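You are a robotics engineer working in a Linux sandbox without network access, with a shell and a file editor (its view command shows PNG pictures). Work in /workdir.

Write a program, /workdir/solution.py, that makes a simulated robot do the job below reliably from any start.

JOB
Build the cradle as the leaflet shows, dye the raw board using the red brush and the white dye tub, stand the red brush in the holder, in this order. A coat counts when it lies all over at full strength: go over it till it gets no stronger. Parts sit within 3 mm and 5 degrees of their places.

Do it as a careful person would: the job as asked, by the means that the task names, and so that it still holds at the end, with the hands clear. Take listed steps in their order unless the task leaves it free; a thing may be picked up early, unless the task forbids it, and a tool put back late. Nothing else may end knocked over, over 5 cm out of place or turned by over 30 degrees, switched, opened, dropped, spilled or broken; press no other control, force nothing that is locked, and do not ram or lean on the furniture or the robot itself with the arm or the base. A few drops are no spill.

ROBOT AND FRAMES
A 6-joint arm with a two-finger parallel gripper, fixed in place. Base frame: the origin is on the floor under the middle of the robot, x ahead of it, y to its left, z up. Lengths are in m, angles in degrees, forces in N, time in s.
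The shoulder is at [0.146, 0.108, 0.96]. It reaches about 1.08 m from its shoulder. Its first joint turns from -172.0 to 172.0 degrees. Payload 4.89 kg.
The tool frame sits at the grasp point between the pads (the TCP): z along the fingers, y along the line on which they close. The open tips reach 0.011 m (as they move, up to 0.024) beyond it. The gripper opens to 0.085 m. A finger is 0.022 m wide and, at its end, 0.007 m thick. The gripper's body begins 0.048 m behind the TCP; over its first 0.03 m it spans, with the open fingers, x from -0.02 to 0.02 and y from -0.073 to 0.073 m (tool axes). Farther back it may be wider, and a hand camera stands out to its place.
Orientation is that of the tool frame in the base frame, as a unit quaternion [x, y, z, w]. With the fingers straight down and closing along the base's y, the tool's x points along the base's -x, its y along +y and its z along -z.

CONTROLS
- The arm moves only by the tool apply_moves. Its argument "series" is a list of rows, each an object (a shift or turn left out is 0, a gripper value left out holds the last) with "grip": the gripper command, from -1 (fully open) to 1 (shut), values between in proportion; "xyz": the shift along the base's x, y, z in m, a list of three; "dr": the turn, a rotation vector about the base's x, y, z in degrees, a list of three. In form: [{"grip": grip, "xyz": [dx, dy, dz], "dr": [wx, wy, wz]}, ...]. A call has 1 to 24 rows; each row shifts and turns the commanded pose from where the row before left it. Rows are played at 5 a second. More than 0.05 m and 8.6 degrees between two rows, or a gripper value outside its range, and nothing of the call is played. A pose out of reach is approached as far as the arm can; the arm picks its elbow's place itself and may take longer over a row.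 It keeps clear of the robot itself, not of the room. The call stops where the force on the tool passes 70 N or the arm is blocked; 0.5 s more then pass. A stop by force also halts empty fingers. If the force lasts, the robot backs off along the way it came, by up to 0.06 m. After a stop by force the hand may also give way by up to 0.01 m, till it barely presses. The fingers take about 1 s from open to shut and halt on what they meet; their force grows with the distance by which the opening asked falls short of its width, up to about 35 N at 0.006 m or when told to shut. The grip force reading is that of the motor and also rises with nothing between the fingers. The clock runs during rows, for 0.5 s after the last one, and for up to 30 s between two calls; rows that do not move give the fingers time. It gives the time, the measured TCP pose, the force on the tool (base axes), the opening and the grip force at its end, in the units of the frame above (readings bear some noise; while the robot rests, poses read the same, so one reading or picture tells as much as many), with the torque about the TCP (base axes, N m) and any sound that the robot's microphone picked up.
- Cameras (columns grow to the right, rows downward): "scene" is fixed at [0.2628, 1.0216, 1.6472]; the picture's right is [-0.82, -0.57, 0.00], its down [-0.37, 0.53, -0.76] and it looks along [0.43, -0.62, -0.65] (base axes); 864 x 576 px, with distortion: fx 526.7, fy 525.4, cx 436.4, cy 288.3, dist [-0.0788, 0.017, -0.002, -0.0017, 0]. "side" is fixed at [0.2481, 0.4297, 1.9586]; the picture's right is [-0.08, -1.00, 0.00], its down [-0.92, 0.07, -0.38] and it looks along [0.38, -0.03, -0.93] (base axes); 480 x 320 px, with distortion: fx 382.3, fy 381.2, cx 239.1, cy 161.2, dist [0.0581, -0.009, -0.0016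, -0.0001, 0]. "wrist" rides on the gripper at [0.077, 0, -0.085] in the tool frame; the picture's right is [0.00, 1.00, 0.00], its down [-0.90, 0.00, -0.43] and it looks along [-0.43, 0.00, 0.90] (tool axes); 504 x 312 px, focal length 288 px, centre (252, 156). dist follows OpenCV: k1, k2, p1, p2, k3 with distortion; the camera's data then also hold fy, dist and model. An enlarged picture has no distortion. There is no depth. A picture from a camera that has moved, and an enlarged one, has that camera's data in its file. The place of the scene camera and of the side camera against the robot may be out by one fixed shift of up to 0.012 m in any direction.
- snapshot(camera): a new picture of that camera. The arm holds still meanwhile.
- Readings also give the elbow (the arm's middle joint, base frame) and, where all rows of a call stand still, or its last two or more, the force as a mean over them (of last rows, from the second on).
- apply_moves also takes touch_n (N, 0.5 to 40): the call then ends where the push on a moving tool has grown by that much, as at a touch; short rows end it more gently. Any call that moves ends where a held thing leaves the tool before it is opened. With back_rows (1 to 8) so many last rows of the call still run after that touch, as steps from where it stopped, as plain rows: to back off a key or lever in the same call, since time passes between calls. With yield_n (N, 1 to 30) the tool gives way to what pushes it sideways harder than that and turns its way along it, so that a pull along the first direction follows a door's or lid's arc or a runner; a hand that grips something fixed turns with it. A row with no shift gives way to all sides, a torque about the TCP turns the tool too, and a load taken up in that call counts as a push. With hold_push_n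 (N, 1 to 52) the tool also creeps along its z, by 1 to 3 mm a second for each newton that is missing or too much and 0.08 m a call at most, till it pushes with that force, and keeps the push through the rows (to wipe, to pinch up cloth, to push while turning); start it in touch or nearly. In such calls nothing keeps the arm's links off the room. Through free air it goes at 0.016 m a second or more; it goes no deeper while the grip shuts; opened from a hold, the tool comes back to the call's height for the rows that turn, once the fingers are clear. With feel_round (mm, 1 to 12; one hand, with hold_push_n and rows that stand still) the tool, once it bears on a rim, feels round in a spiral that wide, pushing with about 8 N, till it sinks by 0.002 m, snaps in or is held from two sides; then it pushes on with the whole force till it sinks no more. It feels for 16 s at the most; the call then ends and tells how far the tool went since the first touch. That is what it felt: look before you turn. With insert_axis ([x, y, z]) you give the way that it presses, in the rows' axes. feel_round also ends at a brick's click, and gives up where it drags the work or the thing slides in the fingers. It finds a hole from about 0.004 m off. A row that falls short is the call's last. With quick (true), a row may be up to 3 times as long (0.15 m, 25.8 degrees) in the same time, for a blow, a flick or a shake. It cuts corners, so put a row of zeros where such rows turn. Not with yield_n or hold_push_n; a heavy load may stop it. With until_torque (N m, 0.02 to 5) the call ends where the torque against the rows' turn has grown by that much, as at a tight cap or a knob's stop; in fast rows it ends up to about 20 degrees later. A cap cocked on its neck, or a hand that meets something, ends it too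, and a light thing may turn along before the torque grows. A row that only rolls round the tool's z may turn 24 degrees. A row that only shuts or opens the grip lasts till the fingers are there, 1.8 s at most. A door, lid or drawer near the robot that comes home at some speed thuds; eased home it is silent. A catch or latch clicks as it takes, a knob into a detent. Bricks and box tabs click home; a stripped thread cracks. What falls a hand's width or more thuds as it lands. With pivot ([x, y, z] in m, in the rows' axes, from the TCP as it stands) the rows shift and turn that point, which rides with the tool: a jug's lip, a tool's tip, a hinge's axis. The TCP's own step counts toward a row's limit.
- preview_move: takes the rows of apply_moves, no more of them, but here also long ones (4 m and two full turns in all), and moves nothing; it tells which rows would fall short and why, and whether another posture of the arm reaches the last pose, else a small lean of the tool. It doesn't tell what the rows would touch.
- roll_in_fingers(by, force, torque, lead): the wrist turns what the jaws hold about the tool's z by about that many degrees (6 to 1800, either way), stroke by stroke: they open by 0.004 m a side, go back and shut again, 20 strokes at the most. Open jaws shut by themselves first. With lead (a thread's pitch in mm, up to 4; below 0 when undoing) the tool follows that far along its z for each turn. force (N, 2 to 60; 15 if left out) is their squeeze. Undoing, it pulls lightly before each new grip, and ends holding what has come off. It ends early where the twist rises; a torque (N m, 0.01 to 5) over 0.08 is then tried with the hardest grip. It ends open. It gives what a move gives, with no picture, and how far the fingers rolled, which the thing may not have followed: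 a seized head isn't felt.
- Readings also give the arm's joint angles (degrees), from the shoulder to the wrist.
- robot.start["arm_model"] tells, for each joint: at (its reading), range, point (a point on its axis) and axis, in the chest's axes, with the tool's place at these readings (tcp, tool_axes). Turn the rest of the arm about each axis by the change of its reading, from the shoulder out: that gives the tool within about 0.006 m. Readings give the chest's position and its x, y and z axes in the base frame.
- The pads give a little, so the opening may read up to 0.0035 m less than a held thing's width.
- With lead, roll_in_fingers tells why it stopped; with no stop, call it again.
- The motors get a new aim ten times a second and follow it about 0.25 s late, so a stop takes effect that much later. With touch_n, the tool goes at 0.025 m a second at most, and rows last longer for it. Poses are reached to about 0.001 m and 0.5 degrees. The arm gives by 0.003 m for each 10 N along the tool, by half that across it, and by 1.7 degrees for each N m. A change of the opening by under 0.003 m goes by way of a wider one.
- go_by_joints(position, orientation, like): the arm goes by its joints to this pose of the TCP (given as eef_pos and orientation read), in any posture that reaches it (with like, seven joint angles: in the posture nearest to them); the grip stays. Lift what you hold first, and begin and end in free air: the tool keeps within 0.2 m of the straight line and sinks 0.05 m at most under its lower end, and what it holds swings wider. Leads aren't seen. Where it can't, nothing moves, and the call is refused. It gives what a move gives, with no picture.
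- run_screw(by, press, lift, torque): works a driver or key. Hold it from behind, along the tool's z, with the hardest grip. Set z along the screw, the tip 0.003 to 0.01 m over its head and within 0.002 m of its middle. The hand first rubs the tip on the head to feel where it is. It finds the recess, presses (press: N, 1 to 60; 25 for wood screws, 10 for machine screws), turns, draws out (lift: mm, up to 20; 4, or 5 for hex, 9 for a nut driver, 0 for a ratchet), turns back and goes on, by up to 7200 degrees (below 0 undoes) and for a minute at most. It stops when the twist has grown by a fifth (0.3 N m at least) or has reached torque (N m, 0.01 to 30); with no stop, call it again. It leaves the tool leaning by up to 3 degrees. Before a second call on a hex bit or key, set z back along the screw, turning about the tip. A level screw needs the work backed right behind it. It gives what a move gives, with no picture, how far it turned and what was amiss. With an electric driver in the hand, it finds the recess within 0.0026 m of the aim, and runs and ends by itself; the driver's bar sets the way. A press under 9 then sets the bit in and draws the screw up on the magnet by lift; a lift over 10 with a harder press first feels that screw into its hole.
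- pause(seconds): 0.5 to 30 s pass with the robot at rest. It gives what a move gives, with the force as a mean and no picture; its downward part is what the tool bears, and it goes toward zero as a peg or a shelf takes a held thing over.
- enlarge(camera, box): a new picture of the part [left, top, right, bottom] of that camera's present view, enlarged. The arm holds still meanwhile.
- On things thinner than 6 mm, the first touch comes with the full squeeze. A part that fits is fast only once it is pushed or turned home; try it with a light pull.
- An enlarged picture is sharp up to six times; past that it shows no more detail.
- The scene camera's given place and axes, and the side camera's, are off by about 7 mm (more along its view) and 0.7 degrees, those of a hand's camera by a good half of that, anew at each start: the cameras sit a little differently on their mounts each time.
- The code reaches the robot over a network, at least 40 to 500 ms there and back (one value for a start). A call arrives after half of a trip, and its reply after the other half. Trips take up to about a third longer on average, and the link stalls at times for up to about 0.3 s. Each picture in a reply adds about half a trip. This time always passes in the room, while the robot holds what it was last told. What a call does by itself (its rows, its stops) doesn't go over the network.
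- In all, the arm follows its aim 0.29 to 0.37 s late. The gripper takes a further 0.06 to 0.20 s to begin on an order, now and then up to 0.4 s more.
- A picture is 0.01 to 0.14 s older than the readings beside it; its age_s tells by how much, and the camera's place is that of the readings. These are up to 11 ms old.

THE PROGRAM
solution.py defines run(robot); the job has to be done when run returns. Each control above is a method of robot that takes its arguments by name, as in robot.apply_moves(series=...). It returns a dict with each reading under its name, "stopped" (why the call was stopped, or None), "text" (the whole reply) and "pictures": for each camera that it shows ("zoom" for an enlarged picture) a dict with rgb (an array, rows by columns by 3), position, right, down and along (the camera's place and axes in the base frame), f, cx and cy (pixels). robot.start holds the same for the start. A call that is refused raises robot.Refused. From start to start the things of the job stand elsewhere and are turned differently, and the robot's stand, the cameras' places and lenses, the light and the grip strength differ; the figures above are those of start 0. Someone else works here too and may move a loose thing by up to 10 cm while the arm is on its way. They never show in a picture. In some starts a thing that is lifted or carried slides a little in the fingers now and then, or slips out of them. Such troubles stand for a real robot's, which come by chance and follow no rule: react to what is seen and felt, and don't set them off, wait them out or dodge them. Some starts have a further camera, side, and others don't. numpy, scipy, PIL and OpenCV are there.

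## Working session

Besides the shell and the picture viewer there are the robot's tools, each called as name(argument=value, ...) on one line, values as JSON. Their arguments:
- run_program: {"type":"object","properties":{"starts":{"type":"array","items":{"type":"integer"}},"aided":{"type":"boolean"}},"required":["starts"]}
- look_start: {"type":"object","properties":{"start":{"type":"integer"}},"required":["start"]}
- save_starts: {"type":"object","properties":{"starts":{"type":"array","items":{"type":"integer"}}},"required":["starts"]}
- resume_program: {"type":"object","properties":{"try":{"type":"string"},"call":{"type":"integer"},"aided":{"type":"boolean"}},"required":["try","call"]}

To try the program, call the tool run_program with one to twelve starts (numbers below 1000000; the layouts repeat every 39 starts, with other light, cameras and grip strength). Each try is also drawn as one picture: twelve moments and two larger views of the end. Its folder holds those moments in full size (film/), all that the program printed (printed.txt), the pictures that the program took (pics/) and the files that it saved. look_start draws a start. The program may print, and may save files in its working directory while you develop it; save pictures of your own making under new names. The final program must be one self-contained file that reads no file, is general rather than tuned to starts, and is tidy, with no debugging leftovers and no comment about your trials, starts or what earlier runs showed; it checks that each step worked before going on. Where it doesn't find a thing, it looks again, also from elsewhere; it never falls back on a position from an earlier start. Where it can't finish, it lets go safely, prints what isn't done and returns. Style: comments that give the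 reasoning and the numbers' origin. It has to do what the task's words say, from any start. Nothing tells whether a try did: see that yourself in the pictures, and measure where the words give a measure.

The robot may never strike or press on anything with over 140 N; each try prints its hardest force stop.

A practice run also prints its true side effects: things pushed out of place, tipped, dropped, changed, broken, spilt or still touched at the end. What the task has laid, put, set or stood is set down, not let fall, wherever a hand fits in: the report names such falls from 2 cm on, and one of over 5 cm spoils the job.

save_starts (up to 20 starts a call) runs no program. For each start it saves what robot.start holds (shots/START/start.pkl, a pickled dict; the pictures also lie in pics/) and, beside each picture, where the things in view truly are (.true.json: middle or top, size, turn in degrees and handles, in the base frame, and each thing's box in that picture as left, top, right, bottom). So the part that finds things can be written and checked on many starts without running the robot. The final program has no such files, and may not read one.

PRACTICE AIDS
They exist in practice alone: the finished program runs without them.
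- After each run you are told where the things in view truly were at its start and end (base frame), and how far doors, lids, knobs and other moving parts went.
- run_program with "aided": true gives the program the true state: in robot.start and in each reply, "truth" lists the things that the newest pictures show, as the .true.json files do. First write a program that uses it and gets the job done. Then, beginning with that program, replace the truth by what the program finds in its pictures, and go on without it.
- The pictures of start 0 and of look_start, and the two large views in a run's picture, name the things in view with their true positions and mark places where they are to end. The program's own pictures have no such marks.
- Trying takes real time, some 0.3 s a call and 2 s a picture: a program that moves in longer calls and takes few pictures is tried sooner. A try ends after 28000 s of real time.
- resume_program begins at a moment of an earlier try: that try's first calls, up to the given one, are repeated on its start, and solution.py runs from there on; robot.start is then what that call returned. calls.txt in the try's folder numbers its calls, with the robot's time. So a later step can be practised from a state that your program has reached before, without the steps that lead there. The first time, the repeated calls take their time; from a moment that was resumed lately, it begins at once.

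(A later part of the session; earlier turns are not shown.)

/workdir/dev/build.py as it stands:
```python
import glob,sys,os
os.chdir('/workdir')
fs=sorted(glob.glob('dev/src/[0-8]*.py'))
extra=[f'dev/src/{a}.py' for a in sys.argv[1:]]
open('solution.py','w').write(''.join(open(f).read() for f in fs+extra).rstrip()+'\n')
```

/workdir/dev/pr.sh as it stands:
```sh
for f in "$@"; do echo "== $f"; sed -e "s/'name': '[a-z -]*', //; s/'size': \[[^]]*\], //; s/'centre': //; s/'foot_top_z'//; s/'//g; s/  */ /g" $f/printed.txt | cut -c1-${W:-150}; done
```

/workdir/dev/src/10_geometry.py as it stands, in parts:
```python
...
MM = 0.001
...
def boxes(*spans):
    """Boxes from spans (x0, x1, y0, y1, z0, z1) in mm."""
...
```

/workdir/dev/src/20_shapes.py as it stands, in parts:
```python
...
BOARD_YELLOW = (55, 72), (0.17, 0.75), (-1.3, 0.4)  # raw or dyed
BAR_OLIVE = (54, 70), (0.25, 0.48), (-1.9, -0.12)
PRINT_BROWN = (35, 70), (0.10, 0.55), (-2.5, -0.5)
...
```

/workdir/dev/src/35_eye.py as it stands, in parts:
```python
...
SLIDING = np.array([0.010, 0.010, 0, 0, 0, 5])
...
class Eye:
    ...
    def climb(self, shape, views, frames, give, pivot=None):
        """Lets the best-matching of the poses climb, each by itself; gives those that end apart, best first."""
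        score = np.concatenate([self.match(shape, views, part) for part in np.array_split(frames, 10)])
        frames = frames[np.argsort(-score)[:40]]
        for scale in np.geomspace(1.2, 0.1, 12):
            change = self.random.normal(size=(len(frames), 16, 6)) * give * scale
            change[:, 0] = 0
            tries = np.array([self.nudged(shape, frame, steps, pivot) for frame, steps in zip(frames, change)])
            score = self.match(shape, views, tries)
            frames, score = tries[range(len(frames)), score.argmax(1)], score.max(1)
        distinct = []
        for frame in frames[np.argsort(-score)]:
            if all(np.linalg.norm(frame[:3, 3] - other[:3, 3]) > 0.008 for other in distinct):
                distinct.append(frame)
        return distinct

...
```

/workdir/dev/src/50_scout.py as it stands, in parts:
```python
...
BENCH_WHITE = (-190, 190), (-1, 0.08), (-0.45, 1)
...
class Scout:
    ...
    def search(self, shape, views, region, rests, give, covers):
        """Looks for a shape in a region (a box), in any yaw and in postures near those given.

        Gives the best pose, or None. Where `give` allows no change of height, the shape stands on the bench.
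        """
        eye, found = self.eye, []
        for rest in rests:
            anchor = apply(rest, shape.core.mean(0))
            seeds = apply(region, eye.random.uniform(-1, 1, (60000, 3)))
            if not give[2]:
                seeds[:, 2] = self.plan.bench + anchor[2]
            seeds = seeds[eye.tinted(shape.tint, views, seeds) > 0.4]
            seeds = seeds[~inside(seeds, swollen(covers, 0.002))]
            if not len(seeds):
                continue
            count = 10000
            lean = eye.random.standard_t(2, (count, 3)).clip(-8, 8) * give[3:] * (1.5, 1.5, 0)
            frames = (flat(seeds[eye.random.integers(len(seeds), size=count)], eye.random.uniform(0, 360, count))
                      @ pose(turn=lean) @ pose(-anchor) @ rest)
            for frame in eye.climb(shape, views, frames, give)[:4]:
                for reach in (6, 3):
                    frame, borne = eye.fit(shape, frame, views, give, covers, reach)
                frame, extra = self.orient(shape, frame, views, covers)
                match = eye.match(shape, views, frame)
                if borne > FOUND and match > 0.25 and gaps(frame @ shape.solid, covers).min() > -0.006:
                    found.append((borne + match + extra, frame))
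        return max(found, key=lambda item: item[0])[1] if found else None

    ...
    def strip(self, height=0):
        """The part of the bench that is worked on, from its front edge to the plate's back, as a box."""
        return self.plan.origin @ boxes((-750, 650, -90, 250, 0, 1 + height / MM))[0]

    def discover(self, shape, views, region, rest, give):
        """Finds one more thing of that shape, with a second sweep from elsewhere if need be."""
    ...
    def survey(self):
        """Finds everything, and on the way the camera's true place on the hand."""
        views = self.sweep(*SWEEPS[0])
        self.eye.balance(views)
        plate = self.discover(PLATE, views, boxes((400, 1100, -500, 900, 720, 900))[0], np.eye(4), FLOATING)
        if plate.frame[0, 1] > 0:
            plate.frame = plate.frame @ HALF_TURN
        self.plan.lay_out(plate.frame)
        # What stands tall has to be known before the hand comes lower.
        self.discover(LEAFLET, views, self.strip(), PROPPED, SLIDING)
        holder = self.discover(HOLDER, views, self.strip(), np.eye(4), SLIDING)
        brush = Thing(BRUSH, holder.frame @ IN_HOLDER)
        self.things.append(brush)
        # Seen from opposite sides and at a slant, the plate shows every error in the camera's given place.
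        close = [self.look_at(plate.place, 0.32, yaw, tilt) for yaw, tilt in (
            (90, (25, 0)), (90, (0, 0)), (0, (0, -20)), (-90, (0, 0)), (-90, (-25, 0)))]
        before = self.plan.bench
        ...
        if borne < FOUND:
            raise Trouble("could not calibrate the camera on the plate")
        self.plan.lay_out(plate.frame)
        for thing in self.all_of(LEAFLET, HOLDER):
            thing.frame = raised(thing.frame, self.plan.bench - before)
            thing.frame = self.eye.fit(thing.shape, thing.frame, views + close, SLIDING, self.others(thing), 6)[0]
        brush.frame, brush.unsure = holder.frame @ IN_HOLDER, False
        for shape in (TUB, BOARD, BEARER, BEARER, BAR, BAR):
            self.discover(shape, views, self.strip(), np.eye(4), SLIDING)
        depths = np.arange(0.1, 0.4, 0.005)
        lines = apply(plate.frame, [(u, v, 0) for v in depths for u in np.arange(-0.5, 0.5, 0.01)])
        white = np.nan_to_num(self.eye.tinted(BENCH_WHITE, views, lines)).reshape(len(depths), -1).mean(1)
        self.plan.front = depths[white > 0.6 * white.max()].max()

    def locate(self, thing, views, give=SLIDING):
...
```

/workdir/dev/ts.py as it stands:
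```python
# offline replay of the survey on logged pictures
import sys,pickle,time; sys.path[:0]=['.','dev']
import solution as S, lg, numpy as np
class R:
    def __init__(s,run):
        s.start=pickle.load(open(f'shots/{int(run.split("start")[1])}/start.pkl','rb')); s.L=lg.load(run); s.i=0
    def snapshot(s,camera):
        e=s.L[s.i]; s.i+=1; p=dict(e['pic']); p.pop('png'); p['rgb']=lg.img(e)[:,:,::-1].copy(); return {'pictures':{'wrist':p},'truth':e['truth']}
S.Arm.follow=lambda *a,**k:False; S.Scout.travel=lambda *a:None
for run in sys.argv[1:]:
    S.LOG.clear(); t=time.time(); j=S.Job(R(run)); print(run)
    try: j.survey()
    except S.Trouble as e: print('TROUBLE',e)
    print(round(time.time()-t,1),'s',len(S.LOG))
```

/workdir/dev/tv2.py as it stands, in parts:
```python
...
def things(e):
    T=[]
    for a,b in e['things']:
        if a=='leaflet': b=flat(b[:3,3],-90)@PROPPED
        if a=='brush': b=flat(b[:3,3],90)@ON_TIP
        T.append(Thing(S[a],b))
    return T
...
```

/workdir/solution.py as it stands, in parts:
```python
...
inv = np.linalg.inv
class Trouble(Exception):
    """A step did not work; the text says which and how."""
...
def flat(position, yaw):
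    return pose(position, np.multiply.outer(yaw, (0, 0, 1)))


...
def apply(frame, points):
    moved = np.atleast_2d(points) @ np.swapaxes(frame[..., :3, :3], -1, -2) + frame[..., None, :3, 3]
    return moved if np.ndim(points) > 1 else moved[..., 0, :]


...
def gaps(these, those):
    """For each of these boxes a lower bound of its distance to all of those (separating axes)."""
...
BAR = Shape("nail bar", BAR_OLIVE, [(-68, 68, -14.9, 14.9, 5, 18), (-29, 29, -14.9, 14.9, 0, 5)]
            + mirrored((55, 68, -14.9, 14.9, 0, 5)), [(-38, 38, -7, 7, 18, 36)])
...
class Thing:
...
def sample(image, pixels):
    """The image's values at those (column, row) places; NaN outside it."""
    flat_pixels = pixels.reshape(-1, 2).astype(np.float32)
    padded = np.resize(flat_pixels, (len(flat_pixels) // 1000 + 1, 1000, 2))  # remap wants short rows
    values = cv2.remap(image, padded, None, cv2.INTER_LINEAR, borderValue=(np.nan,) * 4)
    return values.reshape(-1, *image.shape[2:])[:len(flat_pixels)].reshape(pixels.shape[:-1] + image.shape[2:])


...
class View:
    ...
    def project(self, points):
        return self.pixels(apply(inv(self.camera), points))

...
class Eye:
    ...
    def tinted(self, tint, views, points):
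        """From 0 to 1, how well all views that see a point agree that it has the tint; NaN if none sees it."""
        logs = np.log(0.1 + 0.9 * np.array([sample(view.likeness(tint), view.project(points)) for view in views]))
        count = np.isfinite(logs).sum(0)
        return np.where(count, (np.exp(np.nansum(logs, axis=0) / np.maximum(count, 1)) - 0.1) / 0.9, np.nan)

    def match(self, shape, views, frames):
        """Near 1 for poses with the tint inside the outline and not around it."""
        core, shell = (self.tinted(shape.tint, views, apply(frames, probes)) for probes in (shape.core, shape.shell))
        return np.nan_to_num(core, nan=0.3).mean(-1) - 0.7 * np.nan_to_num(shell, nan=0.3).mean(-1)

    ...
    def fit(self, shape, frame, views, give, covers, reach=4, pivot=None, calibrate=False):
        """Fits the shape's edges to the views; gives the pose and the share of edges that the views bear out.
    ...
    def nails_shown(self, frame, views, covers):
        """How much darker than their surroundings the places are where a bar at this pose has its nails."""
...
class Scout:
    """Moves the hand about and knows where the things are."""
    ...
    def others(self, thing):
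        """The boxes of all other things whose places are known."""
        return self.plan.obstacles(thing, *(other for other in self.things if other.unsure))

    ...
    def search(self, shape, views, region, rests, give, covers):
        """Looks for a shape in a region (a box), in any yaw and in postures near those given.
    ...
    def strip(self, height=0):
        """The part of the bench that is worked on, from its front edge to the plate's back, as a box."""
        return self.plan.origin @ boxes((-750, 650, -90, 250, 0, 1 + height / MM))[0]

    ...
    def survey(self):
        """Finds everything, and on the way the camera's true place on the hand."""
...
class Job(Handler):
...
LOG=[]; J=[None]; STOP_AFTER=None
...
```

View /workdir/dev/s.png

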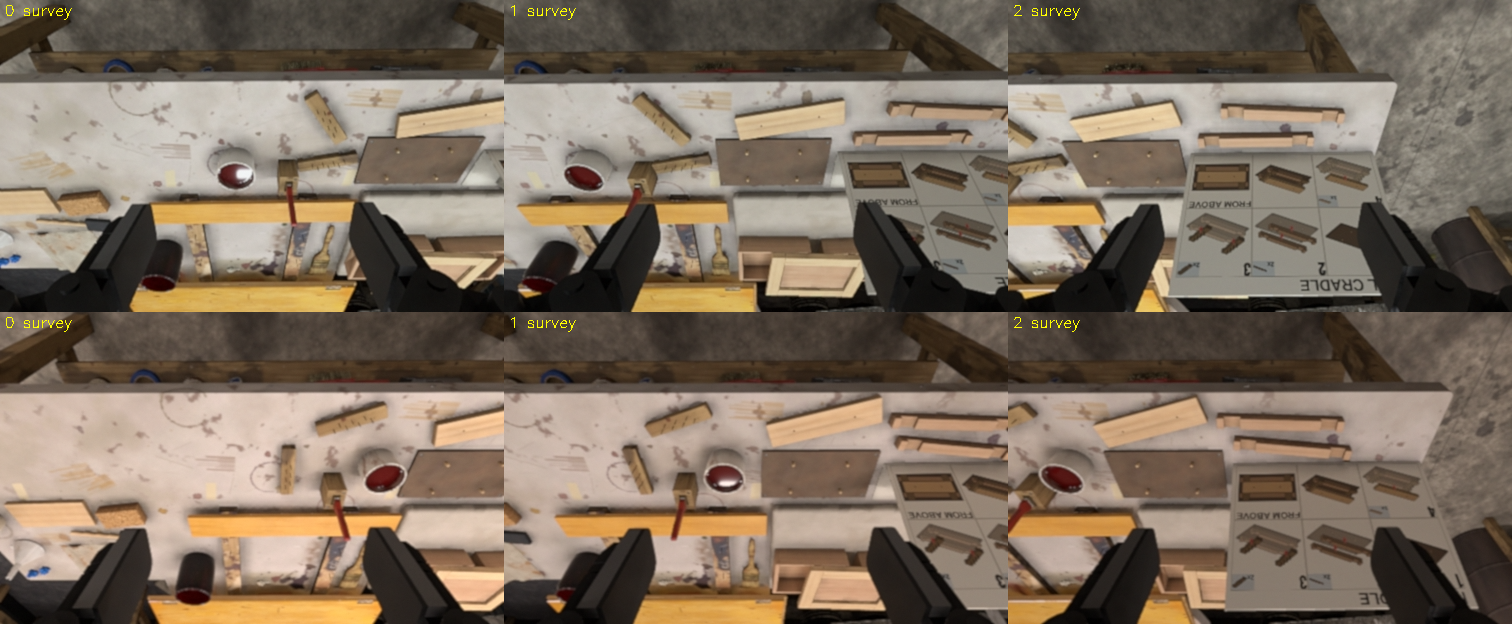

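```bash
cd /workdir && cat > dev/ts2.py <<'E'
import sys,pickle,time; sys.path[:0]=['.','dev']
import solution as S, lg, numpy as np
exec(open('dev/ts.py').read().split('for run in')[0])
for run in sys.argv[1:]:
    S.LOG.clear(); j=S.Job(R(run)); V=[]
    d=S.Scout.discover
    def disc(self,shape,views,*a):
        if shape is S.BAR: V[:]=views; raise S.Trouble('x')
        return d(self,shape,views,*a)
    S.Scout.discover=disc
    try: j.survey()
    except S.Trouble: pass
    S.Scout.discover=d
    T=[x for x in S.LOG[1]['truth'] if x['name']=='short nail bar']
    cov=j.others(None)
    for x in T:
        f=S.flat((*x['centre'][:2],j.plan.bench),x['yaw']+90)
        print(run,'match',j.eye.match(S.BAR,V,f),'core',np.nanmean(j.eye.tinted(S.BAR.tint,V,S.apply(f,S.BAR.core))),'fit',j.eye.fit(S.BAR,f,V,S.SLIDING,cov,3)[1],'nails',j.eye.nails_shown(f,V,cov),'gap',S.gaps(f@S.BAR.solid,cov).min())
        for v in V:
            c=S.sample(v.colour,v.project(S.apply(f,S.BAR.core)))-j.eye.white
            print('   hue',np.nanpercentile(np.degrees(np.arctan2(c[:,1],c[:,0])),[10,50,90]).round(),'sat',np.nanpercentile(np.hypot(c[:,1],c[:,0]),[10,50,90]).round(2),'L',np.nanpercentile(c[:,2],[10,50,90]).round(2))
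    cl=j.eye.climb
    def climb(*a,**k):
        r=cl(*a,**k); print('  climb',[( (S.apply(S.inv(j.plan.origin),f[:3,3])[:2]*1000).round().tolist(),round(float(j.eye.match(S.BAR,V,f)),2)) for f in r[:8]]); return r
    j.eye.climb=climb
    for k in range(2):
        f=j.search(S.BAR,V,j.strip(),[np.eye(4)],S.SLIDING,j.others(None))
        if f is not None: j.things.append(S.Thing(S.BAR,f))
E
python3 dev/ts2.py 014_start4 014_start23 2>&1 | grep -v Warn
```

```text
  return _nanquantile_unchecked(
014_start4 match 0.5933636652828611 core 0.7531213486687374 fit 0.9478959308484929 nails 0.07192048 gap 0.009999999999999898
   hue [61. 64. 66.] sat [0.23 0.28 0.32] L [-0.5  -0.35 -0.24]
   hue [60. 65. 66.] sat [0.24 0.29 0.32] L [-0.91 -0.4  -0.26]
   hue [61. 64. 65.] sat [0.24 0.29 0.34] L [-0.92 -0.55 -0.19]
014_start4 match 0.3891236727928437 core 0.649287048626521 fit 0.8956272523292373 nails 0.113915734 gap 0.003571507148258605
   hue [56. 61. 63.] sat [0.16 0.29 0.34] L [-1.13 -0.71 -0.47]
   hue [53. 61. 64.] sat [0.17 0.29 0.33] L [-1.11 -0.71 -0.49]
   hue [54. 61. 64.] sat [0.19 0.29 0.32] L [-0.98 -0.6  -0.39]
  climb [([-233.0, 122.0], 0.61), ([-108.0, 253.0], 0.59), ([-257.0, -6.0], 0.58), ([-239.0, 135.0], 0.56), ([329.0, 249.0], 0.54), ([-226.0, -0.0], 0.53), ([130.0, 251.0], 0.51), ([-186.0, 251.0], 0.51)]
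  climb [([145.0, 253.0], 0.64), ([-28.0, 252.0], 0.6), ([-172.0, 252.0], 0.59), ([-680.0, 251.0], 0.58), ([-257.0, -6.0], 0.58), ([-75.0, 252.0], 0.57), ([329.0, 249.0], 0.55), ([-302.0, 251.0], 0.55)]
014_start23 match 0.551905983958142 core 0.787016321864287 fit 0.8760808082399396 nails 0.026862223 gap 0.009999999999999905
   hue [59. 63. 66.] sat [0.24 0.3  0.33] L [-0.91 -0.35 -0.17]
   hue [57. 63. 66.] sat [0.21 0.3  0.32] L [-0.83 -0.46 -0.36]
   hue [55. 66. 67.] sat [0.22 0.29 0.33] L [-1.06 -0.45 -0.38]
   hue [nan nan nan] sat [nan nan nan] L [nan nan nan]
   hue [nan nan nan] sat [nan nan nan] L [nan nan nan]
   hue [nan nan nan] sat [nan nan nan] L [nan nan nan]
   hue [nan nan nan] sat [nan nan nan] L [nan nan nan]
014_start23 match 0.5002400297782795 core 0.67170614405265 fit 0.8673420873938449 nails 0.061448816 gap 0.009999999999999905
   hue [55. 62. 65.] sat [0.18 0.25 0.32] L [-0.61 -0.35 -0.22]
   hue [56. 61. 65.] sat [0.22 0.29 0.33] L [-0.86 -0.55 -0.39]
   hue [55. 56. 58.] sat [0.16 0.25 0.32] L [-1.13 -1.06 -0.74]
   hue [59. 62. 66.] sat [0.28 0.31 0.33] L [-0.77 -0.58 -0.41]
   hue [nan nan nan] sat [nan nan nan] L [nan nan nan]
   hue [nan nan nan] sat [nan nan nan] L [nan nan nan]
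   hue [nan nan nan] sat [nan nan nan] L [nan nan nan]
  climb [([84.0, 252.0], 0.65), ([31.0, 253.0], 0.62), ([-293.0, 150.0], 0.6), ([-8.0, 253.0], 0.58), ([-345.0, 252.0], 0.58), ([-272.0, 158.0], 0.58), ([-519.0, 250.0], 0.58), ([-407.0, 13.0], 0.56)]
  climb [([85.0, 252.0], 0.64), ([30.0, 252.0], 0.62), ([-694.0, 251.0], 0.6), ([-39.0, 252.0], 0.6), ([-215.0, 252.0], 0.59), ([-732.0, 251.0], 0.59), ([-65.0, 252.0], 0.59), ([-519.0, 250.0], 0.58)]
```

```bash
cd /workdir && python3 - <<'E'
import re
def sub(f,a,b):
    s=open(f).read(); assert s.count(a)==1,(f,a,s.count(a)); open(f,'w').write(s.replace(a,b))
sub('dev/src/20_shapes.py','BAR_OLIVE = (54, 70), (0.25, 0.48), (-1.9, -0.12)','BAR_OLIVE = (53, 70), (0.21, 0.48), (-1.9, -0.12)')
f='dev/src/50_scout.py'
sub(f,'''        return self.plan.origin @ boxes((-750, 650, -90, 250, 0, 1 + height / MM))[0]
''','''        return self.plan.origin @ boxes((-750, 650, -90, self.plan.front / MM, 0, 1 + height / MM))[0]

    def lay_out(self, plate, views):
        """Goes by the plate from here on, and finds how far the bench's white top reaches in front of it."""
        self.plan.lay_out(plate.frame)
        depths = np.arange(0.1, 0.4, 0.005)
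        lines = apply(plate.frame, [(u, v, 0) for v in depths for u in np.arange(-0.5, 0.5, 0.01)])
        white = np.nan_to_num(self.eye.tinted(BENCH_WHITE, views, lines)).reshape(len(depths), -1).mean(1)
        self.plan.front = depths[white > 0.6 * white.max()].max()
''')
sub(f,'''        self.plan.lay_out(plate.frame)
        # What stands''','''        self.lay_out(plate, views)
        # What stands''')
sub(f,'''        self.plan.lay_out(plate.frame)
        for thing in''','''        self.lay_out(plate, views)
        for thing in''')
sub(f,'''            self.discover(shape, views, self.strip(), np.eye(4), SLIDING)
        depths = np.arange(0.1, 0.4, 0.005)
        lines = apply(plate.frame, [(u, v, 0) for v in depths for u in np.arange(-0.5, 0.5, 0.01)])
        white = np.nan_to_num(self.eye.tinted(BENCH_WHITE, views, lines)).reshape(len(depths), -1).mean(1)
        self.plan.front = depths[white > 0.6 * white.max()].max()
''','''            self.discover(shape, views, self.strip(), np.eye(4), SLIDING)
''')
sub(f,'frames, give)[:4]:','frames, give)[:6]:')
sub('dev/src/35_eye.py','''        frames = frames[np.argsort(-score)[:40]]
''','''        frames = frames[np.argsort(-score)]
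        # Of nearly equal poses only the best goes on, so that one look-alike cannot crowd out the thing.
        cells = np.round(np.column_stack([frames[:, :3, 3] / (3 * give[:3].max()), 2 * frames[:, :3, 0]]))
        frames = frames[np.sort(np.unique(cells, axis=0, return_index=True)[1])[:40]]
''')
E
cat > dev/ed.py <<'E'
def sub(f,a,b):
    import glob
    f=glob.glob(f'/workdir/dev/src/{f}*.py')[0]
    s=open(f).read(); assert s.count(a)==1,(f,a,s.count(a)); open(f,'w').write(s.replace(a,b))
E
python3 dev/build.py 90_dev && python3 dev/ts.py 014_start4 014_start23 014_start6 014_start11
```

```text
014_start4
survey [0.9057 0.1899 0.7996] 89.95 cam [ 0.1  0.9 -5.7] [ 0.28 -0.04  0.55] front 0.205 
   leaflet [361.5  37.2   0. ] -89.8  
   holder [-305.2  -23.1    0. ] -179.6  
   red brush [-311.2  -23.1   86.5] -89.6 err [ 0.5 -0.3  0.1] 
   white dye tub [-421.9    3.8    0. ] -157.4 err [-0.5  3.  -0.4] 
   board [ 31.5 124.7   0. ] -79.7 err [ 1.   0.5 -0.1] yaw 0.3 
   bearer [356.4 144.    0. ] -93.3 err [ 1.   0.4 -0.4] yaw -0.3 
   bearer [300.8  77.9   0. ] -89.8 err [ 1.1 -0.2 -0.4] yaw 0.2 
   nail bar [-231.9  125.1    0. ] 35.9 err [ 0.3  0.1 -0.4] yaw -0.1 
   nail bar [-212.4    7.7    0. ] -78.8 err [ 0.8 -0.5 -0.4] yaw 0.2
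30.0 s 8
014_start23
survey [0.9046 0.2888 0.7989] 89.98 cam [-2.  -2.6  6.1] [ 0.04 -0.01  0.26] front 0.205 
   leaflet [361.3  39.5   0. ] -89.5  
   holder [-305.2  -23.5    0. ] -179.6  
   red brush [-311.2  -23.6   86.5] -89.6 err [-0.  -1.4 -0.6] 
   white dye tub [-210.1   33.5    0. ] -96.2 err [-0.  -1.3 -1.1] 
   board [ -7.6 145.5   0. ] 105.6 err [ 0.1 -0.7 -0.8] yaw -0.4 
   bearer [251.3 146.6   0. ] 87.8 err [-1.  -0.8 -1.1] yaw -0.2 
   bearer [280.2  84.3   0. ] -96.5 err [-0.6 -0.9 -1.1] yaw -0.5 
   nail bar [-410.6   17.8    0. ] 2.2 err [-0.4 -0.7 -1.1] yaw 0.2 
   nail bar [-297.   151.5    0. ] 110.0 err [-0.1 -1.1 -1.1] yaw 0.0
46.1 s 12
014_start6
survey [0.7553 0.1384 0.7995] 89.95 cam [2.5 4.1 0.4] [ 0.16  0.2  -0.3 ] front 0.185 
   leaflet [369.7  62.5   0. ] -90.4  
   holder [-305.   -23.2    0. ] -179.9  
   red brush [-311.   -23.2   86.5] -89.9 err [ 0.2 -1.5  0. ] 
   white dye tub [-408.5  -34.     0. ] -149.3 err [-0.1  0.9 -0.5] 
   board [ 25.3 142.5   0. ] -96.0 err [ 0.8 -1.2 -0.2] yaw 0.0 
   bearer [307.5  98.8   0. ] -91.0 err [-0.2 -2.  -0.5] yaw -0.0 
   bearer [318.4 153.    0. ] -87.9 err [ 0.6 -2.  -0.5] yaw 0.1 
   nail bar [-268.5  128.3    0. ] 167.6 err [-0.2 -1.9 -0.5] yaw -0.4 
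   nail bar [-214.3  -11.3    0. ] 83.3 err [ 0.4 -1.9 -0.5] yaw 0.3
28.2 s 8
014_start11
survey [0.8553 0.2886 0.7997] 89.9 cam [-2.4 -1.6  3.4] [ 0.19 -0.11 -0.18] front 0.205 
   leaflet [361.4  37.8   0. ] -89.6  
   holder [-304.8  -23.5    0. ] 179.7  
   red brush [-310.8  -23.5   86.5] -90.3 err [ 0.3 -1.2  0.2] 
   white dye tub [-203.   -40.3    0. ] -3.7 err [ 1.3 -0.4 -0.3] 
   board [-14.1 138.8   0. ] 88.5 err [ 0.5 -1.2 -0. ] yaw -0.5 
   bearer [313.1 149.3   0. ] -91.8 err [ 0.6 -1.  -0.3] yaw 0.2 
   bearer [326.4  79.7   0. ] -84.8 err [ 0.2 -0.8 -0.3] yaw 0.2 
   nail bar [-239.9  108.1    0. ] 28.3 err [-0.2 -1.  -0.3] yaw 0.3 
   nail bar [-402.4   22.1    0. ] 137.5 err [-0.4 -1.7 -0.3] yaw 0.5
31.4 s 8
```

run_program(starts=[0,11], aided=true)

```text
start 0: the program ran to its end; ended at 811 s after 441 calls; force stops 0; side effects: none; picture: runs/018_start0/film.png
truly, at the start (base frame, m): notched bearer middle [0.573, 0.597, 0.812], turned 92.0 degrees; short nail bar middle [0.613, 0.009, 0.818], turned 0.0 degrees; notched bearer middle [0.67, 0.578, 0.812], turned -86.0 degrees; short nail bar middle [0.667, 0.042, 0.818], turned 1.0 degrees; raw board middle [0.615, 0.274, 0.808], turned -95.0 degrees; red brush middle [0.778, -0.015, 0.886], turned -90.0 degrees; white dye tub middle [0.777, 0.097, 0.828], turned -91.0 degrees; holder top [0.778, -0.015, 0.804], turned -90.0 degrees
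truly, at the end (base frame, m): notched bearer middle [0.797, 0.29, 0.821], turned -90.0 degrees; short nail bar middle [0.754, 0.385, 0.838], turned -90.0 degrees; notched bearer middle [0.713, 0.29, 0.821], turned 90.0 degrees; short nail bar middle [0.756, 0.195, 0.838], turned -90.0 degrees; raw board middle [0.754, 0.29, 0.864], turned -90.0 degrees; red brush middle [0.777, -0.015, 0.886], turned -90.0 degrees; white dye tub middle [0.777, 0.097, 0.828], turned -91.0 degrees; holder top [0.778, -0.015, 0.804], turned -90.0 degrees
 tilt 1/2
   paint F [-0.4, 0.6, 3.0, 3.1, 0.1, 2.7, 1.4, 2.6, 3.5, 1.3, 2.9, 1.4, 1.4, 2.7, 3.6, -0.4]
   locate #55 q0.98 board err [ 0.5  1.2 -0. ] yaw -0.1
   coat [45, 51, 52, 50, 52, 49, 48, 44, 45, 50, 51, 54, 54, 51, 51, 44]
   hold #56 q0.73 moved [ 0.1 -0.5 -0. ] [0.  0.  0.7] red brush err [ 3.6  0.4 -4.2] tilt 1/1
   pressed left -3.7 off [0.2 0.1] F [-0.1  0.5  5.7]
   locate #59 q0.54 red brush err [0.9 1.  0. ]
   locate #61 q0.85 board err [ 0.6  0.9 -0. ] yaw -0.1
   locate #61 q0.98 bearer err [ 0.6  0.8 -0.3] yaw 0.3
   locate #61 q0.96 bearer err [ 0.4  0.9 -0.3] yaw 0.3
   locate #61 q0.85 nail bar err [ 0.7  1.2 -0.3] yaw -0.0
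   locate #61 q0.78 nail bar err [ 0.3  0.5 -0.3] yaw 0.0
Done: cradle built, board dyed, brush in its holder.
cpu 57 clock 810.8 pictures 62

start 11: the program ran to its end; ended at 988 s after 432 calls; force stops 0; side effects: none; picture: runs/018_start11/film.png
truly, at the start (base frame, m): notched bearer middle [0.706, 0.603, 0.812], turned -92.0 degrees; short nail bar middle [0.833, -0.112, 0.818], turned 47.0 degrees; notched bearer middle [0.776, 0.616, 0.812], turned -85.0 degrees; short nail bar middle [0.747, 0.05, 0.818], turned -62.0 degrees; raw board middle [0.716, 0.276, 0.808], turned -91.0 degrees; red brush middle [0.878, -0.015, 0.886], turned -90.0 degrees; white dye tub middle [0.894, 0.086, 0.828], turned -93.0 degrees; holder top [0.878, -0.015, 0.804], turned -90.0 degrees
truly, at the end (base frame, m): notched bearer middle [0.897, 0.29, 0.821], turned -90.0 degrees; short nail bar middle [0.856, 0.195, 0.838], turned -90.0 degrees; notched bearer middle [0.813, 0.29, 0.821], turned 90.0 degrees; short nail bar middle [0.855, 0.386, 0.838], turned -90.0 degrees; raw board middle [0.855, 0.291, 0.864], turned 90.0 degrees; red brush middle [0.877, -0.015, 0.886], turned -90.0 degrees; white dye tub middle [0.894, 0.086, 0.828], turned -93.0 degrees; holder top [0.878, -0.015, 0.804], turned -90.0 degrees
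   paint F [-1.1, -0.1, 0.5, 2.9, 3.3, 2.7, 4.7, 3.1, 2.9, 2.5, 2.0, 2.2, 1.9, 1.5, 3.2, -0.1]
   locate #55 q0.81 board err [ 0.3 -0.3  0.2] yaw -0.1
   coat [44, 52, 53, 51, 52, 48, 44, 38, 47, 48, 47, 49, 48, 45, 43, 40]
   hold #56 q0.70 moved [ 0.3 -0.3 -0.2] [-0.  -0.1  0.4] red brush err [ 4.1 -1.3 -4.5] tilt 0/1
   pressed left -4.0 off [ 0.9 -0.3] F [ 0.5 -0.1  3.6]
   locate #59 q0.56 red brush err [ 0.9 -1.2 -0.5]
   locate #61 q0.90 board err [ 0.2 -1.1  0.2] yaw -0.1
   locate #61 q0.96 bearer err [ 0.7 -1.  -0.1] yaw 0.0
   locate #61 q0.80 bearer err [ 0.6 -0.9 -0.1] yaw -0.0
   locate #61 q0.82 nail bar err [-0.6 -1.8 -0.1] yaw 0.0
   locate #61 q0.76 nail bar err [-0.2 -0.8 -0.1] yaw -0.0
Done: cradle built, board dyed, brush in its holder.
cpu 54 clock 988.2 pictures 62
```

```bash
cd /workdir; W=170 dev/pr.sh runs/018_start0
```

```text
bash: dev/pr.sh: Permission denied
```

View /workdir/runs/018_start0/film.png

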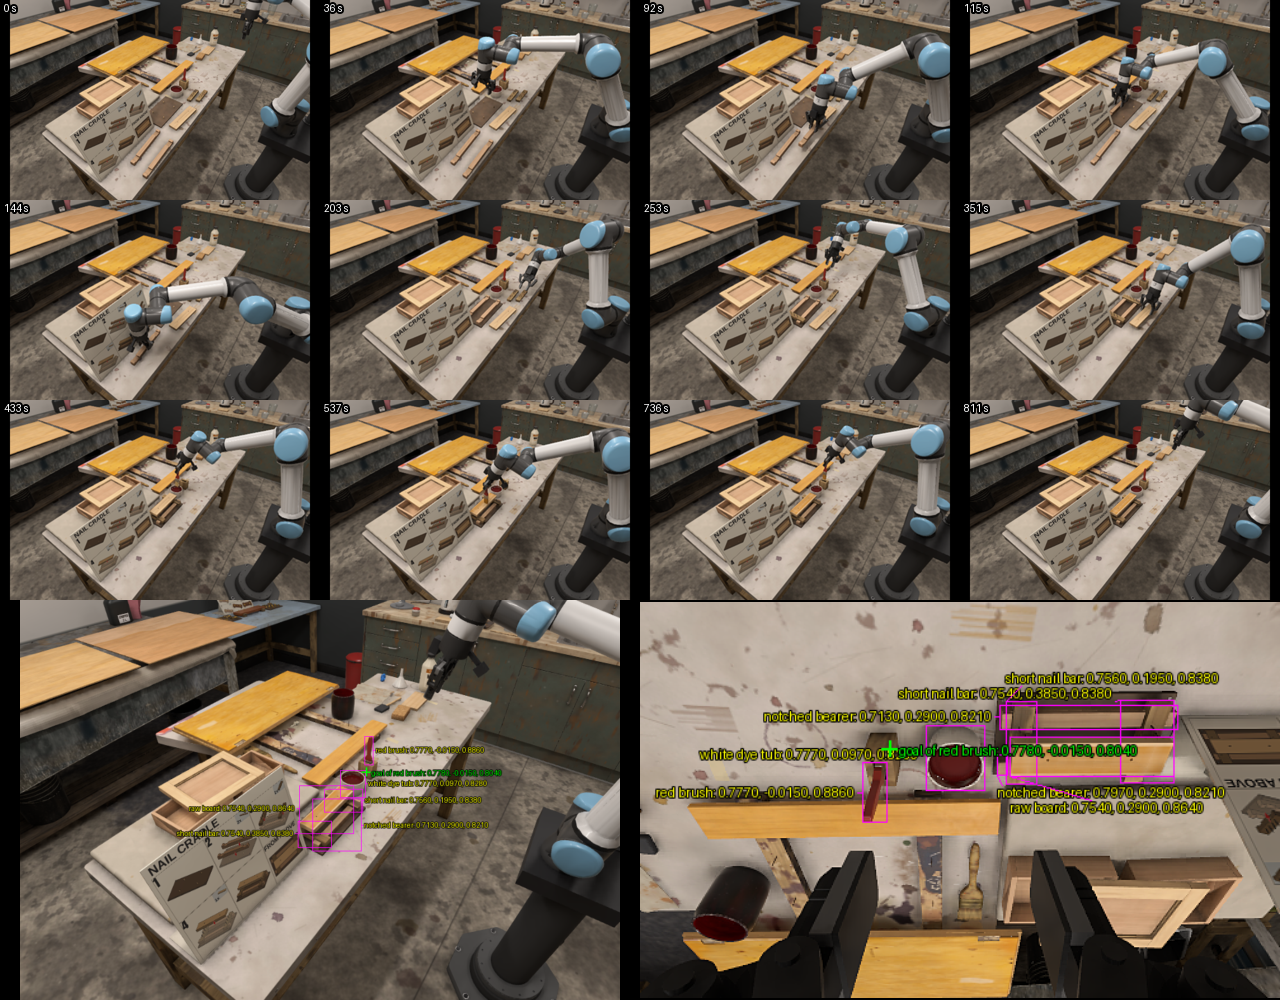

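```bash
cd /workdir && chmod +x dev/pr.sh; W=170 dev/pr.sh runs/018_start0; W=130 dev/pr.sh runs/018_start11 | grep -v locate
```

```text
== runs/018_start0
survey [0.7556 0.2906 0.7997] 89.99 cam [ 1.9 -0.2 7.1] [0.14 0.15 0.14] front 0.185 
 leaflet [361.2 36.9 0. ] -89.8 
 holder [-304.9 -22.9 0. ] -180.0 
 red brush [-310.9 -23. 86.5] -90.0 err [0.5 0.6 0.2] 
 white dye tub [-192.7 -22.4 0. ] -151.0 err [ 0.9 0.9 -0.3] 
 board [-16.3 139.7 0. ] 84.9 err [ 0.8 0.3 -0. ] yaw -0.1 
 bearer [306.4 182.4 0. ] -88.0 err [ 0.2 0. -0.3] yaw 0.0 
 bearer [288. 85.4 0. ] -86.1 err [ 0.2 0.6 -0.3] yaw -0.1 
 nail bar [-280.8 142. 0. ] 89.9 err [ 0.6 0.8 -0.3] yaw -0.1 
 nail bar [-248.3 87.5 0. ] 91.4 err [ 1.1 0.3 -0.3] yaw 0.4
take bearer t=35.8 cost 0.7 roll 0 w 0.024 at [-5. 0. 29.] z [ 0.01 -0.34 -0.94]
 locate #8 q0.92 bearer err [ 0.8 0.4 -0.3] yaw 0.0
 locate #9 q0.82 bearer err [ 0.6 0.5 -0.3] yaw -0.0
 locate #9 q0.88 bearer err [ 0.7 0.5 -0.3] yaw 0.0
 hold #10 q0.80 moved [-0.2 0.7 0.4] [-0. -0.1 0.1] bearer err [ 1. 0.3 -0.3] yaw 0.1
 hold #11 q0.83 moved [ 0.4 -1.6 -0.2] [-0.1 0.3 -0. ] bearer err [ 0.6 -0.8 -0.3] yaw 0.4
 pressed left -0.0 off [-0.1 -0.7] F [ 1. -2.9 3.3]
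 locate #12 q0.66 bearer err [ 0.6 0.8 -0.3] yaw 0.2
take bearer t=121.2 cost 1.7 roll 0 w 0.024 at [-18. 0. 28.] z [ 0.01 -0.17 -0.98]
 locate #13 q0.92 bearer err [ 0.5 0.8 -0.3] yaw -0.1
 locate #14 q0.80 bearer err [ 0.6 1.2 -0.3] yaw -0.1
 locate #14 q0.85 bearer err [ 0.6 1. -0.3] yaw -0.1
 hold #15 q0.83 moved [-0.5 1.1 0.2] [ 0. 0.1 -0.1] bearer err [ 1.2 1.2 -0.6] yaw -0.1
 hold #16 q0.87 moved [ 0.6 -1.9 -0.2] [-0. 0.4 0. ] bearer err [ 1.3 -0.2 0.1] yaw -0.1
 pressed left -0.0 off [ 0.4 -1. ] F [ 0.1 -2.8 3.1]
 locate #17 q0.96 bearer err [ 0.6 0.9 -0.3] yaw 0.1
take nail bar t=193.1 cost 4.1 roll 0 w 0.030 at [-19. 0. 26.] z [ 0. 0.77 -0.64]
 locate #18 q0.97 nail bar err [ 0.2 0.5 -0.3] yaw -0.0
 locate #19 q0.90 nail bar err [ 0.5 1.8 -0.3] yaw -0.0
 locate #19 q0.90 nail bar err [ 0.3 0.5 -0.3] yaw 0.0
 hold #20 q0.95 moved [ 0.2 -0.5 -0. ] [-0.1 -0.3 0. ] nail bar err [ 0.5 0.9 -0.5] yaw 0.1
 hold #21 q0.88 moved [0.5 0.8 0.3] [-0.1 -0.4 -0. ] nail bar err [ 1.3 0.3 -0. ] yaw -0.0 tilt 0/1
 pressed left 0.4 off [-0.4 0. ] F [ 0.8 -0.5 3.6]
 locate #22 q0.89 nail bar err [ 0.7 1.1 -0.3] yaw -0.1
find_again white dye tub [0.778 0.098 0.8 ] # 23
 found q0.93 [0.778 0.098 0.8 ] white dye tub err [ 0.9 0.6 -0.3]
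take nail bar t=260.9 cost 0.5 roll 0 w 0.030 at [-0. 0. 26.] z [-0. 0. -1.]
 locate #26 q0.96 nail bar err [ 1. -0.2 -0.3] yaw 0.4
 locate #27 q0.93 nail bar err [ 1.1 0.2 -0.3] yaw 0.4
 locate #27 q0.93 nail bar err [ 1.1 0.1 -0.3] yaw 0.4
 hold #28 q0.92 moved [-0.2 -0.7 -0. ] [-0. -0.4 0.1] nail bar err [ 0.4 0.3 -0.4] yaw 0.6
 hold #29 q0.87 moved [0.2 1. 0. ] [ 0. -0.3 -0. ] nail bar err [-0.3 0.3 -0.4] yaw -0.1
 pressed left 0.4 off [ 0.5 -0.6] F [-0.5 0.3 2.8]
 locate #30 q0.82 nail bar err [ 0.3 0.2 -0.3] yaw -0.2
take board t=317.1 cost 1.9 roll 0 w 0.056 at [-35. 0. 25.] z [ 0.04 0.5 -0.87]
 locate #31 q0.94 board err [ 0.7 0.2 -0. ] yaw 0.0
 locate #32 q0.95 board err [ 1.1 1.3 -0. ] yaw -0.0
 locate #32 q0.90 board err [ 0.9 0.4 -0. ] yaw -0.0
 hold #33 q0.68 moved [ 0.5 -0.7 0.2] [ 0.1 -0.3 0.2] board err [0.4 0.5 0.1] yaw 0.4
 hold #34 q0.69 moved [-0.6 0. 0.3] [ 0.3 -0.1 0.1] board err [ 1. -0.3 0.4] yaw -0.1
 pressed left 0.4 off [-0.7 -0.4] F [0.9 0.5 2.1]
 locate #35 q0.95 board err [ 0.5 0.5 -0. ] yaw -0.1
 locate #38 q0.90 holder 
 locate #38 q0.55 red brush err [ 0.4 0.4 -0.3]
take red brush t=397.2 cost 0.0 roll 0 w 0.012 at [50. -2. 6.] z [ 0.43 -0. -0.91]
 locate #39 q0.77 red brush err [-2.2 0.5 -0.3]
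 locate #40 q0.60 red brush err [ 1.5 0.6 -0.3]
 locate #40 q0.59 red brush err [ 2.2 0.1 -0.3]
 hold #41 q0.74 moved [-1.5 -0.1 0.1] [-0. 0. 0.5] red brush err [ 2.1 0.5 -2.3]
 locate #42 q0.93 white dye tub err [ 0.9 1. -0.3]
 hold #43 q0.69 moved [ 0.7 -0.1 -0. ] [0. 0. 0.4] red brush err [ 1.7 -0. -1.5]
 locate #43 q0.92 white dye tub err [ 1. 0.2 -0.3]
 hold #44 q0.69 moved [-1.2 1.4 0.2] [ 0. -0. -0.6] red brush err [ 3.2 0.7 -2.3] tilt 1/1
 paint F [-0.5, 0.9, 4.7, 3.4, 2.7, 0.6, 2.9, 3.1, 4.6, 2.9, 3.3, 0.6, 3.2, 3.0, 3.5, 0.3]
 locate #45 q0.87 white dye tub err [ 0.8 0.5 -0.3]
 hold #46 q0.68 moved [ 0.5 -0.4 -0. ] [ 0. -0. 0.7] red brush err [ 3.1 -0.1 -2.5]
 locate #46 q0.94 white dye tub err [ 1.5 0.4 -0.3]
 hold #47 q0.71 moved [-1.3 1. -0. ] [ 0. -0. -0.4] red brush err [ 3.5 0.2 -3.4] tilt 1/1
 paint F [-0.4, -0.3, 2.5, 3.3, 3.7, 3.4, 4.0, 2.9, 4.1, 2.6, 4.2, 2.1, 3.5, 2.7, 3.8, -0.2]
 locate #48 q0.71 board err [ 0.3 0.6 -0. ] yaw -0.1
 coat [45, 49, 50, 48, 50, 48, 47, 43, 45, 50, 51, 55, 55, 51, 51, 43]
 locate #49 q0.88 white dye tub err [ 0.8 0.6 -0.3]
 hold #50 q0.68 moved [ 0.3 -0.2 0.2] [-0. 0.1 0.5] red brush err [ 2.8 0. -3.4]
 locate #50 q0.92 white dye tub err [ 1.2 0.2 -0.3]
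 hold #51 q0.71 moved [-0.9 0.9 -0.1] [ 0. 0. -0.3] red brush err [ 4.1 0.1 -3.9] tilt 1/1
 paint F [-0.3, 1.1, 3.5, 3.5, 3.7, 2.5, 2.2, 2.6, 3.0, 1.7, 2.6, 2.5, 3.3, 3.8, 2.4, 0.2]
 locate #52 q0.88 white dye tub err [ 0.9 0.5 -0.3]
 hold #53 q0.67 moved [ 0.8 -0.9 0.1] [ 0. -0. 1.1] red brush err [ 2.9 0.1 -3.7]
 locate #53 q0.92 white dye tub err [ 0.9 0.3 -0.3]
 hold #54 q0.73 moved [-1.1 1.2 0. ] [-0. 0. -0.7] red brush err [ 4.5 0.6 -4.3] tilt 1/2
 paint F [-0.4, 0.6, 3.0, 3.1, 0.1, 2.7, 1.4, 2.6, 3.5, 1.3, 2.9, 1.4, 1.4, 2.7, 3.6, -0.4]
 locate #55 q0.98 board err [ 0.5 1.2 -0. ] yaw -0.1
 coat [45, 51, 52, 50, 52, 49, 48, 44, 45, 50, 51, 54, 54, 51, 51, 44]
 hold #56 q0.73 moved [ 0.1 -0.5 -0. ] [0. 0. 0.7] red brush err [ 3.6 0.4 -4.2] tilt 1/1
 pressed left -3.7 off [0.2 0.1] F [-0.1 0.5 5.7]
 locate #59 q0.54 red brush err [0.9 1. 0. ]
 locate #61 q0.85 board err [ 0.6 0.9 -0. ] yaw -0.1
 locate #61 q0.98 bearer err [ 0.6 0.8 -0.3] yaw 0.3
 locate #61 q0.96 bearer err [ 0.4 0.9 -0.3] yaw 0.3
 locate #61 q0.85 nail bar err [ 0.7 1.2 -0.3] yaw -0.0
 locate #61 q0.78 nail bar err [ 0.3 0.5 -0.3] yaw 0.0
Done: cradle built, board dyed, brush in its holder.
cpu 57 clock 810.8 pictures 62
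 
== runs/018_start11
survey [0.8553 0.2887 0.7999] 89.93 cam [-2.5 -2.2 3. ] [ 0.1 -0.09 -0.22] front 0.205 
 leaflet [361.5 37.1 0. ] -89.9 
 holder [-304.8 -23.7 0. ] 179.9 
 red brush [-310.8 -23.7 86.5] -90.1 err [ 0.7 -1.2 0.4] 
 white dye tub [-203. -40.6 0. ] 35.3 err [ 1.7 -0.4 -0.1] 
 board [-14.4 138.7 0. ] 88.5 err [ 0.6 -1.5 0.2] yaw -0.5 
 bearer [313. 149.2 0. ] -91.8 err [ 0.5 -1.1 -0.1] yaw 0.2 
 bearer [326.4 79.5 0. ] -84.8 err [ 0.2 -0.8 -0.1] yaw 0.2 
 nail bar [-239.9 108. 0. ] 28.2 err [ 0.1 -1.1 -0.1] yaw 0.2 
 nail bar [-402.5 21.8 0. ] 137.5 err [ 0.1 -1.8 -0.1] yaw 0.5
take bearer t=44.3 cost 0.6 roll 0 w 0.024 at [ 4. 0. 29.] z [ 0.01 0.26 -0.97]
 hold #10 q0.86 moved [0.8 0.7 0.4] [0. 0.1 0.1] bearer err [-0.1 -1.6 0.1] yaw 0.2
 hold #11 q0.86 moved [ 0.2 -0.4 -0.5] [ 0. -0.2 -0.1] bearer err [ 0.7 -1.5 0.3] yaw 0.1 tilt 0/1
 pressed left 0.1 off [ 0.4 -0.7] F [-2.3 -1.8 4. ]
take bearer t=140.6 cost 4.8 roll 5 w 0.024 at [ 4. 0. 34.] z [-0.02 0.26 -0.97]
 hold #15 q0.88 moved [0.4 0.6 0.7] [-0. 0.3 0.2] bearer err [ 0.8 -1.9 0.1] yaw -0.4 tilt 5/3
 hold #16 q0.88 moved [ 0.3 -0.5 -0.5] [-0. -0.1 0. ] bearer err [-0.2 2. -0.1] yaw 0.0 tilt 0/1
 pressed left 1.7 off [-0.6 3.1] F [-1.1 5.2 2.3]
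take nail bar t=215.6 cost 2.9 roll 0 w 0.030 at [-19. 0. 26.] z [ 0.68 0.36 -0.64]
 hold #20 q0.95 moved [ 0.4 -1.3 -0.8] [-0. -0.4 0.1] nail bar err [ 1. -1.3 -0.6] yaw 0.1
 hold #21 q0.87 moved [0.2 0.5 0.3] [-0. -0.2 -0. ] nail bar err [-0.2 -0.7 -0.1] yaw 0.2
 pressed left -0.3 off [-0.4 0.2] F [2.4 0.4 5.4]
find_again white dye tub [0.896 0.086 0.8 ] # 23
 found q0.91 [0.894 0.085 0.8 ] white dye tub err [ 0.3 -1.5 -0.1]
take nail bar t=305.6 cost 0.5 roll 0 w 0.030 at [-0. 0. 26.] z [-0. 0. -1.]
 hold #28 q0.93 moved [-0.3 0.4 0.4] [-0. -0.3 -0. ] nail bar err [ 1.1 -1.3 -0.2] yaw 0.5
 hold #29 q0.92 moved [ 1.2 -1.3 0.3] [-0. -0.1 0. ] nail bar err [-0. -1.2 1. ] yaw -0.0 tilt 0/1
 pressed left 1.0 off [0.4 1. ] F [-1.3 -2.1 4.5]
take board t=393.0 cost 1.7 roll 0 w 0.056 at [34. 0. 25.] z [-0.01 -0.42 -0.91]
 hold #33 q0.68 moved [ 1.2 -0.3 -0. ] [ 0.1 0.2 -0.1] board err [ 0.2 -0. -0.3] yaw 0.5
 hold #34 q0.71 moved [ 1.3 1.1 -0.3] [ 0. -0.1 -0.1] board err [ 0.3 -1.4 -1. ] yaw -0.0
 pressed left -0.4 off [0.5 0.4] F [ 0.7 -0.1 3.1]
take red brush t=495.3 cost 0.0 roll 0 w 0.012 at [50. -2. 6.] z [ 0.43 0. -0.9 ]
 hold #41 q0.72 moved [-2.6 -1.8 -1.2] [-0. 0.1 1.8] red brush err [ 3. -0.6 -3.6]
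 hold #43 q0.71 moved [ 0.6 -0.1 0.1] [-0. -0.1 0.4] red brush err [ 2.2 -0.8 -2.8] tilt 0/1
 hold #44 q0.73 moved [-1.5 0.9 -0. ] [-0. -0.1 -0.6] red brush err [ 3.3 -0.9 -4.3] tilt 1/2
 paint F [0.1, -0.5, 3.1, 2.9, 1.9, 2.5, 3.6, 3.0, 2.8, 1.8, 1.5, 2.6, 4.7, 3.3, -0.3, 0.0]
 hold #46 q0.70 moved [ 0.2 -0.6 -0. ] [ 0. -0. 0.6] red brush err [ 2.7 -1. -3.3] tilt 1/1
 hold #47 q0.71 moved [-0.7 1.1 -0. ] [ 0. -0. -0.6] red brush err [ 4. -1.1 -4.6] tilt 0/1
 paint F [-0.3, -0.2, 2.3, 1.4, 2.3, 2.5, 3.2, 4.1, 2.4, 1.9, 1.2, 2.2, 3.9, 1.7, 3.1, -0.6]
 coat [44, 52, 53, 50, 52, 48, 43, 37, 47, 48, 47, 48, 48, 44, 43, 40]
 hold #50 q0.70 moved [ 1.2 -0.8 -0.3] [0. 0. 0.9] red brush err [ 2.8 -1.5 -3. ] tilt 1/1
 hold #51 q0.73 moved [-1.1 1. 0. ] [ 0. -0.1 -0.7] red brush err [ 4.4 -1.7 -4.5] tilt 1/2
 paint F [-0.1, -0.5, 2.9, 0.6, 2.3, 2.8, 3.5, 3.1, 0.2, 2.3, 1.6, 2.9, 3.4, 2.2, 0.8, -0.3]
 hold #53 q0.73 moved [ 1.6 -1.7 0.3] [-0. 0.1 2. ] red brush err [ 2.9 -1. -2.9] tilt 2/1
 hold #54 q0.70 moved [-1.7 1.9 0.1] [ 0. -0. -1.6] red brush err [ 4.5 -0.7 -4.7] tilt 2/3
 paint F [-1.1, -0.1, 0.5, 2.9, 3.3, 2.7, 4.7, 3.1, 2.9, 2.5, 2.0, 2.2, 1.9, 1.5, 3.2, -0.1]
 coat [44, 52, 53, 51, 52, 48, 44, 38, 47, 48, 47, 49, 48, 45, 43, 40]
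 hold #56 q0.70 moved [ 0.3 -0.3 -0.2] [-0. -0.1 0.4] red brush err [ 4.1 -1.3 -4.5] tilt 0/1
 pressed left -4.0 off [ 0.9 -0.3] F [ 0.5 -0.1 3.6]
Done: cradle built, board dyed, brush in its holder.
cpu 54 clock 988.2 pictures 62
 
```

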